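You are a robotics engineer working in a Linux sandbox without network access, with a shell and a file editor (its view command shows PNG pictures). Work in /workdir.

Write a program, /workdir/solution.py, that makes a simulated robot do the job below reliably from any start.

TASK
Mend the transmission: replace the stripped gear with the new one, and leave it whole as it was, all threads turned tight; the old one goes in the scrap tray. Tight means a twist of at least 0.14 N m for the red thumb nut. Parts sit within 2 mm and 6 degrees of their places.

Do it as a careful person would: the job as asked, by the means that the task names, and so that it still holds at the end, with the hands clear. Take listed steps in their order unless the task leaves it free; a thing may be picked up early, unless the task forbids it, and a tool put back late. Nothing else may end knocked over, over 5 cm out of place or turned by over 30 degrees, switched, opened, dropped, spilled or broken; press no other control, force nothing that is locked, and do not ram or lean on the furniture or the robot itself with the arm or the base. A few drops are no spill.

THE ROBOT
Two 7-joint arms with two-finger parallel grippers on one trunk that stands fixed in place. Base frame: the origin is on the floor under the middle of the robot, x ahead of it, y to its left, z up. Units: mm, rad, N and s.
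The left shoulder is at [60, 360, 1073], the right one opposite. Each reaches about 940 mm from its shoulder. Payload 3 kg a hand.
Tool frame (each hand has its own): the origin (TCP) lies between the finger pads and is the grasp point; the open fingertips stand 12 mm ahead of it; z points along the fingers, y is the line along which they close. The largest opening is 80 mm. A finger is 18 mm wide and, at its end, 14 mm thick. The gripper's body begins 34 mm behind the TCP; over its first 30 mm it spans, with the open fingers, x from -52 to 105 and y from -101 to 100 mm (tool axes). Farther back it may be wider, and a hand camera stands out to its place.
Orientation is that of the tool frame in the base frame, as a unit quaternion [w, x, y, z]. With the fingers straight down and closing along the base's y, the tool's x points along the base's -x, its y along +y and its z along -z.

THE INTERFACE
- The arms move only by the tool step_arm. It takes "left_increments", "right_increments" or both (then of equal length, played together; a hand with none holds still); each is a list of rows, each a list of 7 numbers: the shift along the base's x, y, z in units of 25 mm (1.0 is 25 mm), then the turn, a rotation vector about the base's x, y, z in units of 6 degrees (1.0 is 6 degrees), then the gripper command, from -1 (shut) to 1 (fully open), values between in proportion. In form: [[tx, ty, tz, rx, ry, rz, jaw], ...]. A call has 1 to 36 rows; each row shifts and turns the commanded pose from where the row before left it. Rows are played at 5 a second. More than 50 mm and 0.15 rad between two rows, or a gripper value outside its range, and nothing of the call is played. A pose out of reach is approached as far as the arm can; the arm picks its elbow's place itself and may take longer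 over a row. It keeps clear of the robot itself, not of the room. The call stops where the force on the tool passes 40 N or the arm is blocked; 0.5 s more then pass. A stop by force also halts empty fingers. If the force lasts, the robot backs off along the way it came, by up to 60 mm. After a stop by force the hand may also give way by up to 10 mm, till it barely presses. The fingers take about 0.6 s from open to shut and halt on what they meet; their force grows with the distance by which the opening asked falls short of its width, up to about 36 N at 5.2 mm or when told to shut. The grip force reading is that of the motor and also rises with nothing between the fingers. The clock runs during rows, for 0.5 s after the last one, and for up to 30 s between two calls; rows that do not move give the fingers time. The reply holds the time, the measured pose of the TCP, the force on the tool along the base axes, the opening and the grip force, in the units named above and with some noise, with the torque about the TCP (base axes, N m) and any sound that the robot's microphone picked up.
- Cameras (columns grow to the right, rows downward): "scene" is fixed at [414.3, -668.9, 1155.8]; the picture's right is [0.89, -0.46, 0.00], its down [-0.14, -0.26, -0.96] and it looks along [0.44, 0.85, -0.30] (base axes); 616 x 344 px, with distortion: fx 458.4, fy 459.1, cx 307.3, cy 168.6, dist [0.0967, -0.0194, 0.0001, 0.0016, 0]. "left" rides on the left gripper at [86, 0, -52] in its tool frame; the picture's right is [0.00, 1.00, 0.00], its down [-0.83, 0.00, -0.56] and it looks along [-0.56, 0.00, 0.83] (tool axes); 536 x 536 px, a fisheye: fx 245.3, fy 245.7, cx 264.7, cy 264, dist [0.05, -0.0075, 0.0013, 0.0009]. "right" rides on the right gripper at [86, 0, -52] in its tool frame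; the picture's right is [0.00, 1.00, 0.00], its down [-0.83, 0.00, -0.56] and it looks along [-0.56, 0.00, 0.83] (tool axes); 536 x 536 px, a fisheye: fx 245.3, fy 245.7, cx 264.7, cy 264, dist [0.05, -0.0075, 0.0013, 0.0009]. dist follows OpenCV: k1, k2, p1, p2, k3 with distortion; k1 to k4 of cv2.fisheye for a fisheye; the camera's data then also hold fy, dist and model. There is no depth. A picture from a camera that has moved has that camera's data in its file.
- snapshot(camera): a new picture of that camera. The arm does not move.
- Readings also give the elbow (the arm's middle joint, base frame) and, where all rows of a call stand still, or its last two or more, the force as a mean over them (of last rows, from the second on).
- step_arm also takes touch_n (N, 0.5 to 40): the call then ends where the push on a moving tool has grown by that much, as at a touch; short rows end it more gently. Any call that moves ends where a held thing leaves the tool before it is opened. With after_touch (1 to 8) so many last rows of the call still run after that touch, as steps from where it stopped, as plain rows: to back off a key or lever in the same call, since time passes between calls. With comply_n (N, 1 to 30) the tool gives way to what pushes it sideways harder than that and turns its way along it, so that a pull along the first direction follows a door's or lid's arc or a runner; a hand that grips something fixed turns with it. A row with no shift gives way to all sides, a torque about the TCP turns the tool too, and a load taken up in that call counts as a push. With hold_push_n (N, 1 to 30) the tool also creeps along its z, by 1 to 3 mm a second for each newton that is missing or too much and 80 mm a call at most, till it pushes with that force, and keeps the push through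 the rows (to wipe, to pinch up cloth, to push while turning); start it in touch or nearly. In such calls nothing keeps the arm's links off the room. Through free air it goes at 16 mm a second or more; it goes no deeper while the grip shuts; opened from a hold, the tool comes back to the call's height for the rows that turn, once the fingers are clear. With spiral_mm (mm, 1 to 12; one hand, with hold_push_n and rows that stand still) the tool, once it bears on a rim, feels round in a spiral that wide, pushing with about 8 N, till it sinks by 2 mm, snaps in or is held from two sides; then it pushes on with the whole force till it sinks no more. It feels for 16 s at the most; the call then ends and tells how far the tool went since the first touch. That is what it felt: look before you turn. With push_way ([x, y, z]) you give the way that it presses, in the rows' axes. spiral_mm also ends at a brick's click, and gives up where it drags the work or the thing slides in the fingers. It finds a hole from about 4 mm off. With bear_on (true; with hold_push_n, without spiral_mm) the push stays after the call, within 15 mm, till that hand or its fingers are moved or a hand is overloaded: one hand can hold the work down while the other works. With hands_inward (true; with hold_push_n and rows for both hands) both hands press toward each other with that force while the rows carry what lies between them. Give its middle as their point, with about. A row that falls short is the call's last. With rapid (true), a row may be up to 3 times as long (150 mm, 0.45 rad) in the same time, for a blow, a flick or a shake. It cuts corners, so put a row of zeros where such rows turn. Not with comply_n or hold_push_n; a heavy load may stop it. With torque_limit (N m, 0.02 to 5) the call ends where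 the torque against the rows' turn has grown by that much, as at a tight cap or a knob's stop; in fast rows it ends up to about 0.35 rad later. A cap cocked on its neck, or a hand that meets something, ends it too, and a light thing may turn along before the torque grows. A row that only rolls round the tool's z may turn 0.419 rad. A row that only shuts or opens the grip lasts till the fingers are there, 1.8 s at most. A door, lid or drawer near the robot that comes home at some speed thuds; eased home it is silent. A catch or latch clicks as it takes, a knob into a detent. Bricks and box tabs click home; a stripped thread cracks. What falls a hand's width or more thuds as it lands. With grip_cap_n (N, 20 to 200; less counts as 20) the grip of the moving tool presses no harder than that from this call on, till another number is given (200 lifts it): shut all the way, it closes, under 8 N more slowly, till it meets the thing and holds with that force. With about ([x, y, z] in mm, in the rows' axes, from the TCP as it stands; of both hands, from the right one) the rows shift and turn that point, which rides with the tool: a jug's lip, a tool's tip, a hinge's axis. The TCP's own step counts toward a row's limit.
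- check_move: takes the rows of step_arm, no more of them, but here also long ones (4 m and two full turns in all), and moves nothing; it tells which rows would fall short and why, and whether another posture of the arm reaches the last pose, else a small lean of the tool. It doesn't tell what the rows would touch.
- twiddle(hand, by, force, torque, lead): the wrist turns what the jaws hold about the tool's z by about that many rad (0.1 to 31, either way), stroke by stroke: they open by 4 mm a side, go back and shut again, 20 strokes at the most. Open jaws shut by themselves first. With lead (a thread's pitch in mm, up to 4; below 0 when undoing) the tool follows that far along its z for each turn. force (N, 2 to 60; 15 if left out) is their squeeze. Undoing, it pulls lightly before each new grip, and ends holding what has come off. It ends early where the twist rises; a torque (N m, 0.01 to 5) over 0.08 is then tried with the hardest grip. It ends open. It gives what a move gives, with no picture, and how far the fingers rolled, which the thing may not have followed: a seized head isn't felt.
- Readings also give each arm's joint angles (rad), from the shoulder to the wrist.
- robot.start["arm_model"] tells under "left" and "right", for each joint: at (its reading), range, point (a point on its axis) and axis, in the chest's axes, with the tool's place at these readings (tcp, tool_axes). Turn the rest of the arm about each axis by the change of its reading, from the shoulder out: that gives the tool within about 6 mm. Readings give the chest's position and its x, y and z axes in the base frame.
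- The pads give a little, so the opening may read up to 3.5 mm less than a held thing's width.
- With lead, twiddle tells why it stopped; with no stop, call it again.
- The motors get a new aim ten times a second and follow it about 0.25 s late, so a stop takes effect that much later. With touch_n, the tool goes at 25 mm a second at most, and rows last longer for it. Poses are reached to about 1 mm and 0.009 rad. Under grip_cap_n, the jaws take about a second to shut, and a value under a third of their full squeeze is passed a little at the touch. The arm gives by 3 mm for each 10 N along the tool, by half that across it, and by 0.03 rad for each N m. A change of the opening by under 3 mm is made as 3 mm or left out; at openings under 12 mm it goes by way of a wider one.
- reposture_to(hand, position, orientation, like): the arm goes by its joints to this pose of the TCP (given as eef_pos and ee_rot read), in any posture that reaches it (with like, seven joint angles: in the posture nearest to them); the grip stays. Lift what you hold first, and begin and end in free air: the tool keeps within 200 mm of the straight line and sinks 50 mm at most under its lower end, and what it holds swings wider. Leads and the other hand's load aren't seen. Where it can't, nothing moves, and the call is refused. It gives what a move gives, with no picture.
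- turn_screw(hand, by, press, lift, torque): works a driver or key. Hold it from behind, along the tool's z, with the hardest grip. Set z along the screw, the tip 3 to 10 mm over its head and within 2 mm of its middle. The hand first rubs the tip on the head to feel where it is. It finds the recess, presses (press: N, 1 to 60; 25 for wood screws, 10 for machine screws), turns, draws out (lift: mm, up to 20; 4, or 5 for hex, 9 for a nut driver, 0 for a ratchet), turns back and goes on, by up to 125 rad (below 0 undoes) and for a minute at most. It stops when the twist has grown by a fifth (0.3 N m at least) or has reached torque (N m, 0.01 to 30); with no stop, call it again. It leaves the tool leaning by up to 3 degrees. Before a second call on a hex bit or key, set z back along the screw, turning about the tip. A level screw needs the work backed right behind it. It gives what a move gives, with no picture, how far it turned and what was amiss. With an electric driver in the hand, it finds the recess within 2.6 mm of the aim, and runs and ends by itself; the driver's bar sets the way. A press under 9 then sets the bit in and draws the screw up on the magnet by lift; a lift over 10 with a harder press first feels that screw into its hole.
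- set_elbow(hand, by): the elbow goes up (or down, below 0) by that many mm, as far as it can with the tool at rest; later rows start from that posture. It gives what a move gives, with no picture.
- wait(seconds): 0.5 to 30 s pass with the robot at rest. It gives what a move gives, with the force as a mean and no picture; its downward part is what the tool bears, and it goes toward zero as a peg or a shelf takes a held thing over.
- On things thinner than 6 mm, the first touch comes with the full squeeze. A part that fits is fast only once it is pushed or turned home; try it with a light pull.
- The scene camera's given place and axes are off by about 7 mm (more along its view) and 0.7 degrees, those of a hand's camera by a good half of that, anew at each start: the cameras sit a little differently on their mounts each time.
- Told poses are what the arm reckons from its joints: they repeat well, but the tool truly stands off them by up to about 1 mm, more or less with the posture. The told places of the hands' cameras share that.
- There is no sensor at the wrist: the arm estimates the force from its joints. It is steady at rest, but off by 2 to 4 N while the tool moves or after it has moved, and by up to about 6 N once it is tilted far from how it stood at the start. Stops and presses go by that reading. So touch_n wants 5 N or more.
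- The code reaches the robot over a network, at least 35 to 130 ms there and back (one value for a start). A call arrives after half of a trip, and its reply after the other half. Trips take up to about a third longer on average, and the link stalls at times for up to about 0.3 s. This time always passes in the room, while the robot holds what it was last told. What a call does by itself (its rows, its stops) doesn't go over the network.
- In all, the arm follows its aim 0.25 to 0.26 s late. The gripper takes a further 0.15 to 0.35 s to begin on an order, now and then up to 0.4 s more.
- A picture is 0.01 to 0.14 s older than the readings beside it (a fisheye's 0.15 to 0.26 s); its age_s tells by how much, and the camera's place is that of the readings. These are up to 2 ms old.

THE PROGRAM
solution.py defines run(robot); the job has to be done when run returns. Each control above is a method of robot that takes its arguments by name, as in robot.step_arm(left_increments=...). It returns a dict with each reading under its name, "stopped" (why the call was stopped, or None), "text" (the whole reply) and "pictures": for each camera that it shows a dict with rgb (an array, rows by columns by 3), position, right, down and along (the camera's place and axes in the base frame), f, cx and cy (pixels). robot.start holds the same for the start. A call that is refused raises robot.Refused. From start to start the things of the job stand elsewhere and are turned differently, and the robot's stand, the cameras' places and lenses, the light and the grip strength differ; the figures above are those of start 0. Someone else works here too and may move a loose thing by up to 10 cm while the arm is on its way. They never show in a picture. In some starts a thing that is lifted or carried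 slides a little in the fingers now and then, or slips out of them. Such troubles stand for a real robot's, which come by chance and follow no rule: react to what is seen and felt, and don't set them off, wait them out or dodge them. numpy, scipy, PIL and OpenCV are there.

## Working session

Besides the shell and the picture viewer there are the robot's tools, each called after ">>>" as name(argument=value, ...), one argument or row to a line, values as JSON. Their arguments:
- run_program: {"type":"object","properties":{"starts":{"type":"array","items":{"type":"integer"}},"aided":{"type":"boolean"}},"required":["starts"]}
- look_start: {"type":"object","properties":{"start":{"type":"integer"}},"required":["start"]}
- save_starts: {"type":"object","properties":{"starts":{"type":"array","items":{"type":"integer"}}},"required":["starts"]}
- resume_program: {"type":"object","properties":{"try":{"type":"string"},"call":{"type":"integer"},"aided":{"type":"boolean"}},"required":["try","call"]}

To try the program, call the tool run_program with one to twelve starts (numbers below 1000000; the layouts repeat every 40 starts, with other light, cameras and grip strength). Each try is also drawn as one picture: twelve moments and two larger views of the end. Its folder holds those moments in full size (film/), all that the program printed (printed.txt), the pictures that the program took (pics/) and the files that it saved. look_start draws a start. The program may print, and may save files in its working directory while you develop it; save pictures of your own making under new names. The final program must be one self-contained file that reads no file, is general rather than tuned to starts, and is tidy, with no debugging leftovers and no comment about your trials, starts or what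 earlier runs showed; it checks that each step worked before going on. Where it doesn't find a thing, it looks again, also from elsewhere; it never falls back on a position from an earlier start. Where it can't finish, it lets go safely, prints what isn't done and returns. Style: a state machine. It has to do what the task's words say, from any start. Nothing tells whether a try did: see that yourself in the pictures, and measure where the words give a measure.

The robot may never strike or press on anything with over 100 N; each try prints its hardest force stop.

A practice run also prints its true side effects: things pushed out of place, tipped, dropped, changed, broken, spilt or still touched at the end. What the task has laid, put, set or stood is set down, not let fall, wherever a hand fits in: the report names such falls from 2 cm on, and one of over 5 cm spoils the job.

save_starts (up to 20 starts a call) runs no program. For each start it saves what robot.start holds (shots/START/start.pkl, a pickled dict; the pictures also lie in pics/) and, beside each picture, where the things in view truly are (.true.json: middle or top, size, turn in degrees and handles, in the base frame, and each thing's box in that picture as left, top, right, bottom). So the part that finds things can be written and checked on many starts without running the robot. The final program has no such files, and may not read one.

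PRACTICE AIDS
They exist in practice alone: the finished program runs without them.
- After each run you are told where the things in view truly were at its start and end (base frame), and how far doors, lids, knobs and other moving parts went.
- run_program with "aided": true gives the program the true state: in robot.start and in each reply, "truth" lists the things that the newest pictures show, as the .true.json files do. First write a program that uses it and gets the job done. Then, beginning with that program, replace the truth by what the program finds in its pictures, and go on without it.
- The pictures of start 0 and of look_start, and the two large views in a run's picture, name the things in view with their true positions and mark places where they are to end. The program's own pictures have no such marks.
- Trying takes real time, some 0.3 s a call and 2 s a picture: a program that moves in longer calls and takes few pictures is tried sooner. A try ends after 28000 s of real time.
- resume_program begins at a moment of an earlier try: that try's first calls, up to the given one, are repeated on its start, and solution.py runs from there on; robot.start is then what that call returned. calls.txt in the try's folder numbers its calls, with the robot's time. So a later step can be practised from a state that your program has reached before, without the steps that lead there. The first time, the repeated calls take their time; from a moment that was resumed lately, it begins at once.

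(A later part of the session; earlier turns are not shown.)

View /workdir/m.png

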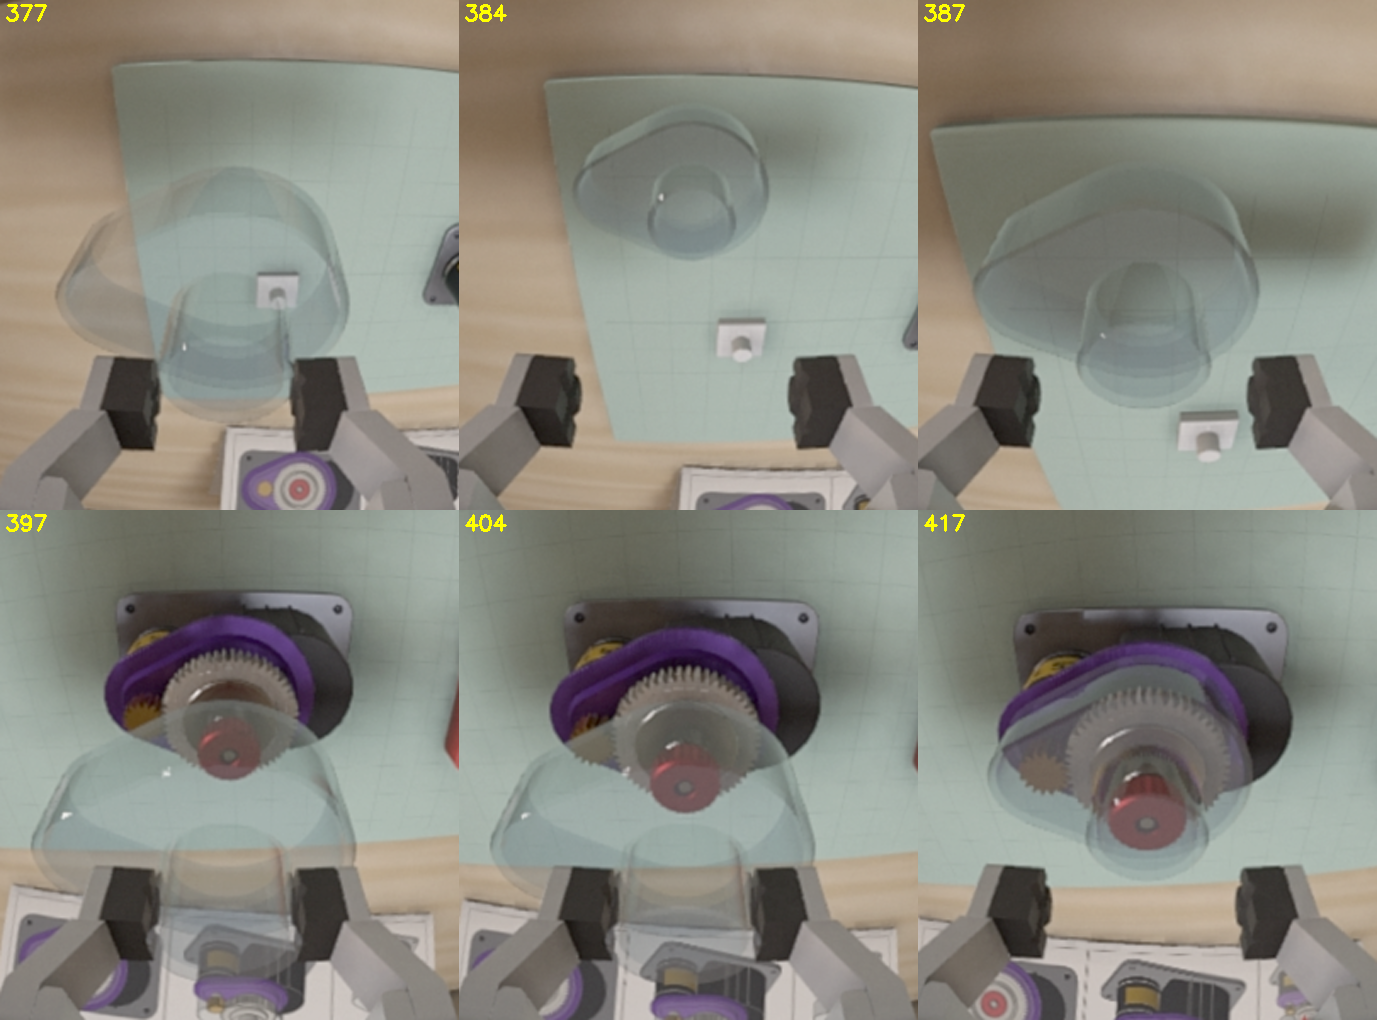

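```bash
cd /workdir; cmp solution.py runs/061_start1075/solution.py && echo "solution.py is the tested file"; cat runs/061_*/printed.txt | sort | uniq -c
```

```text
solution.py is the tested file
     12 The transmission is mended, and the stripped gear is in the scrap tray.
      1 While fitting the hood: the hood sits badly in the fingers.
      1 While taking off the pressure plate: the pressure plate has slipped out of the fingers.
```

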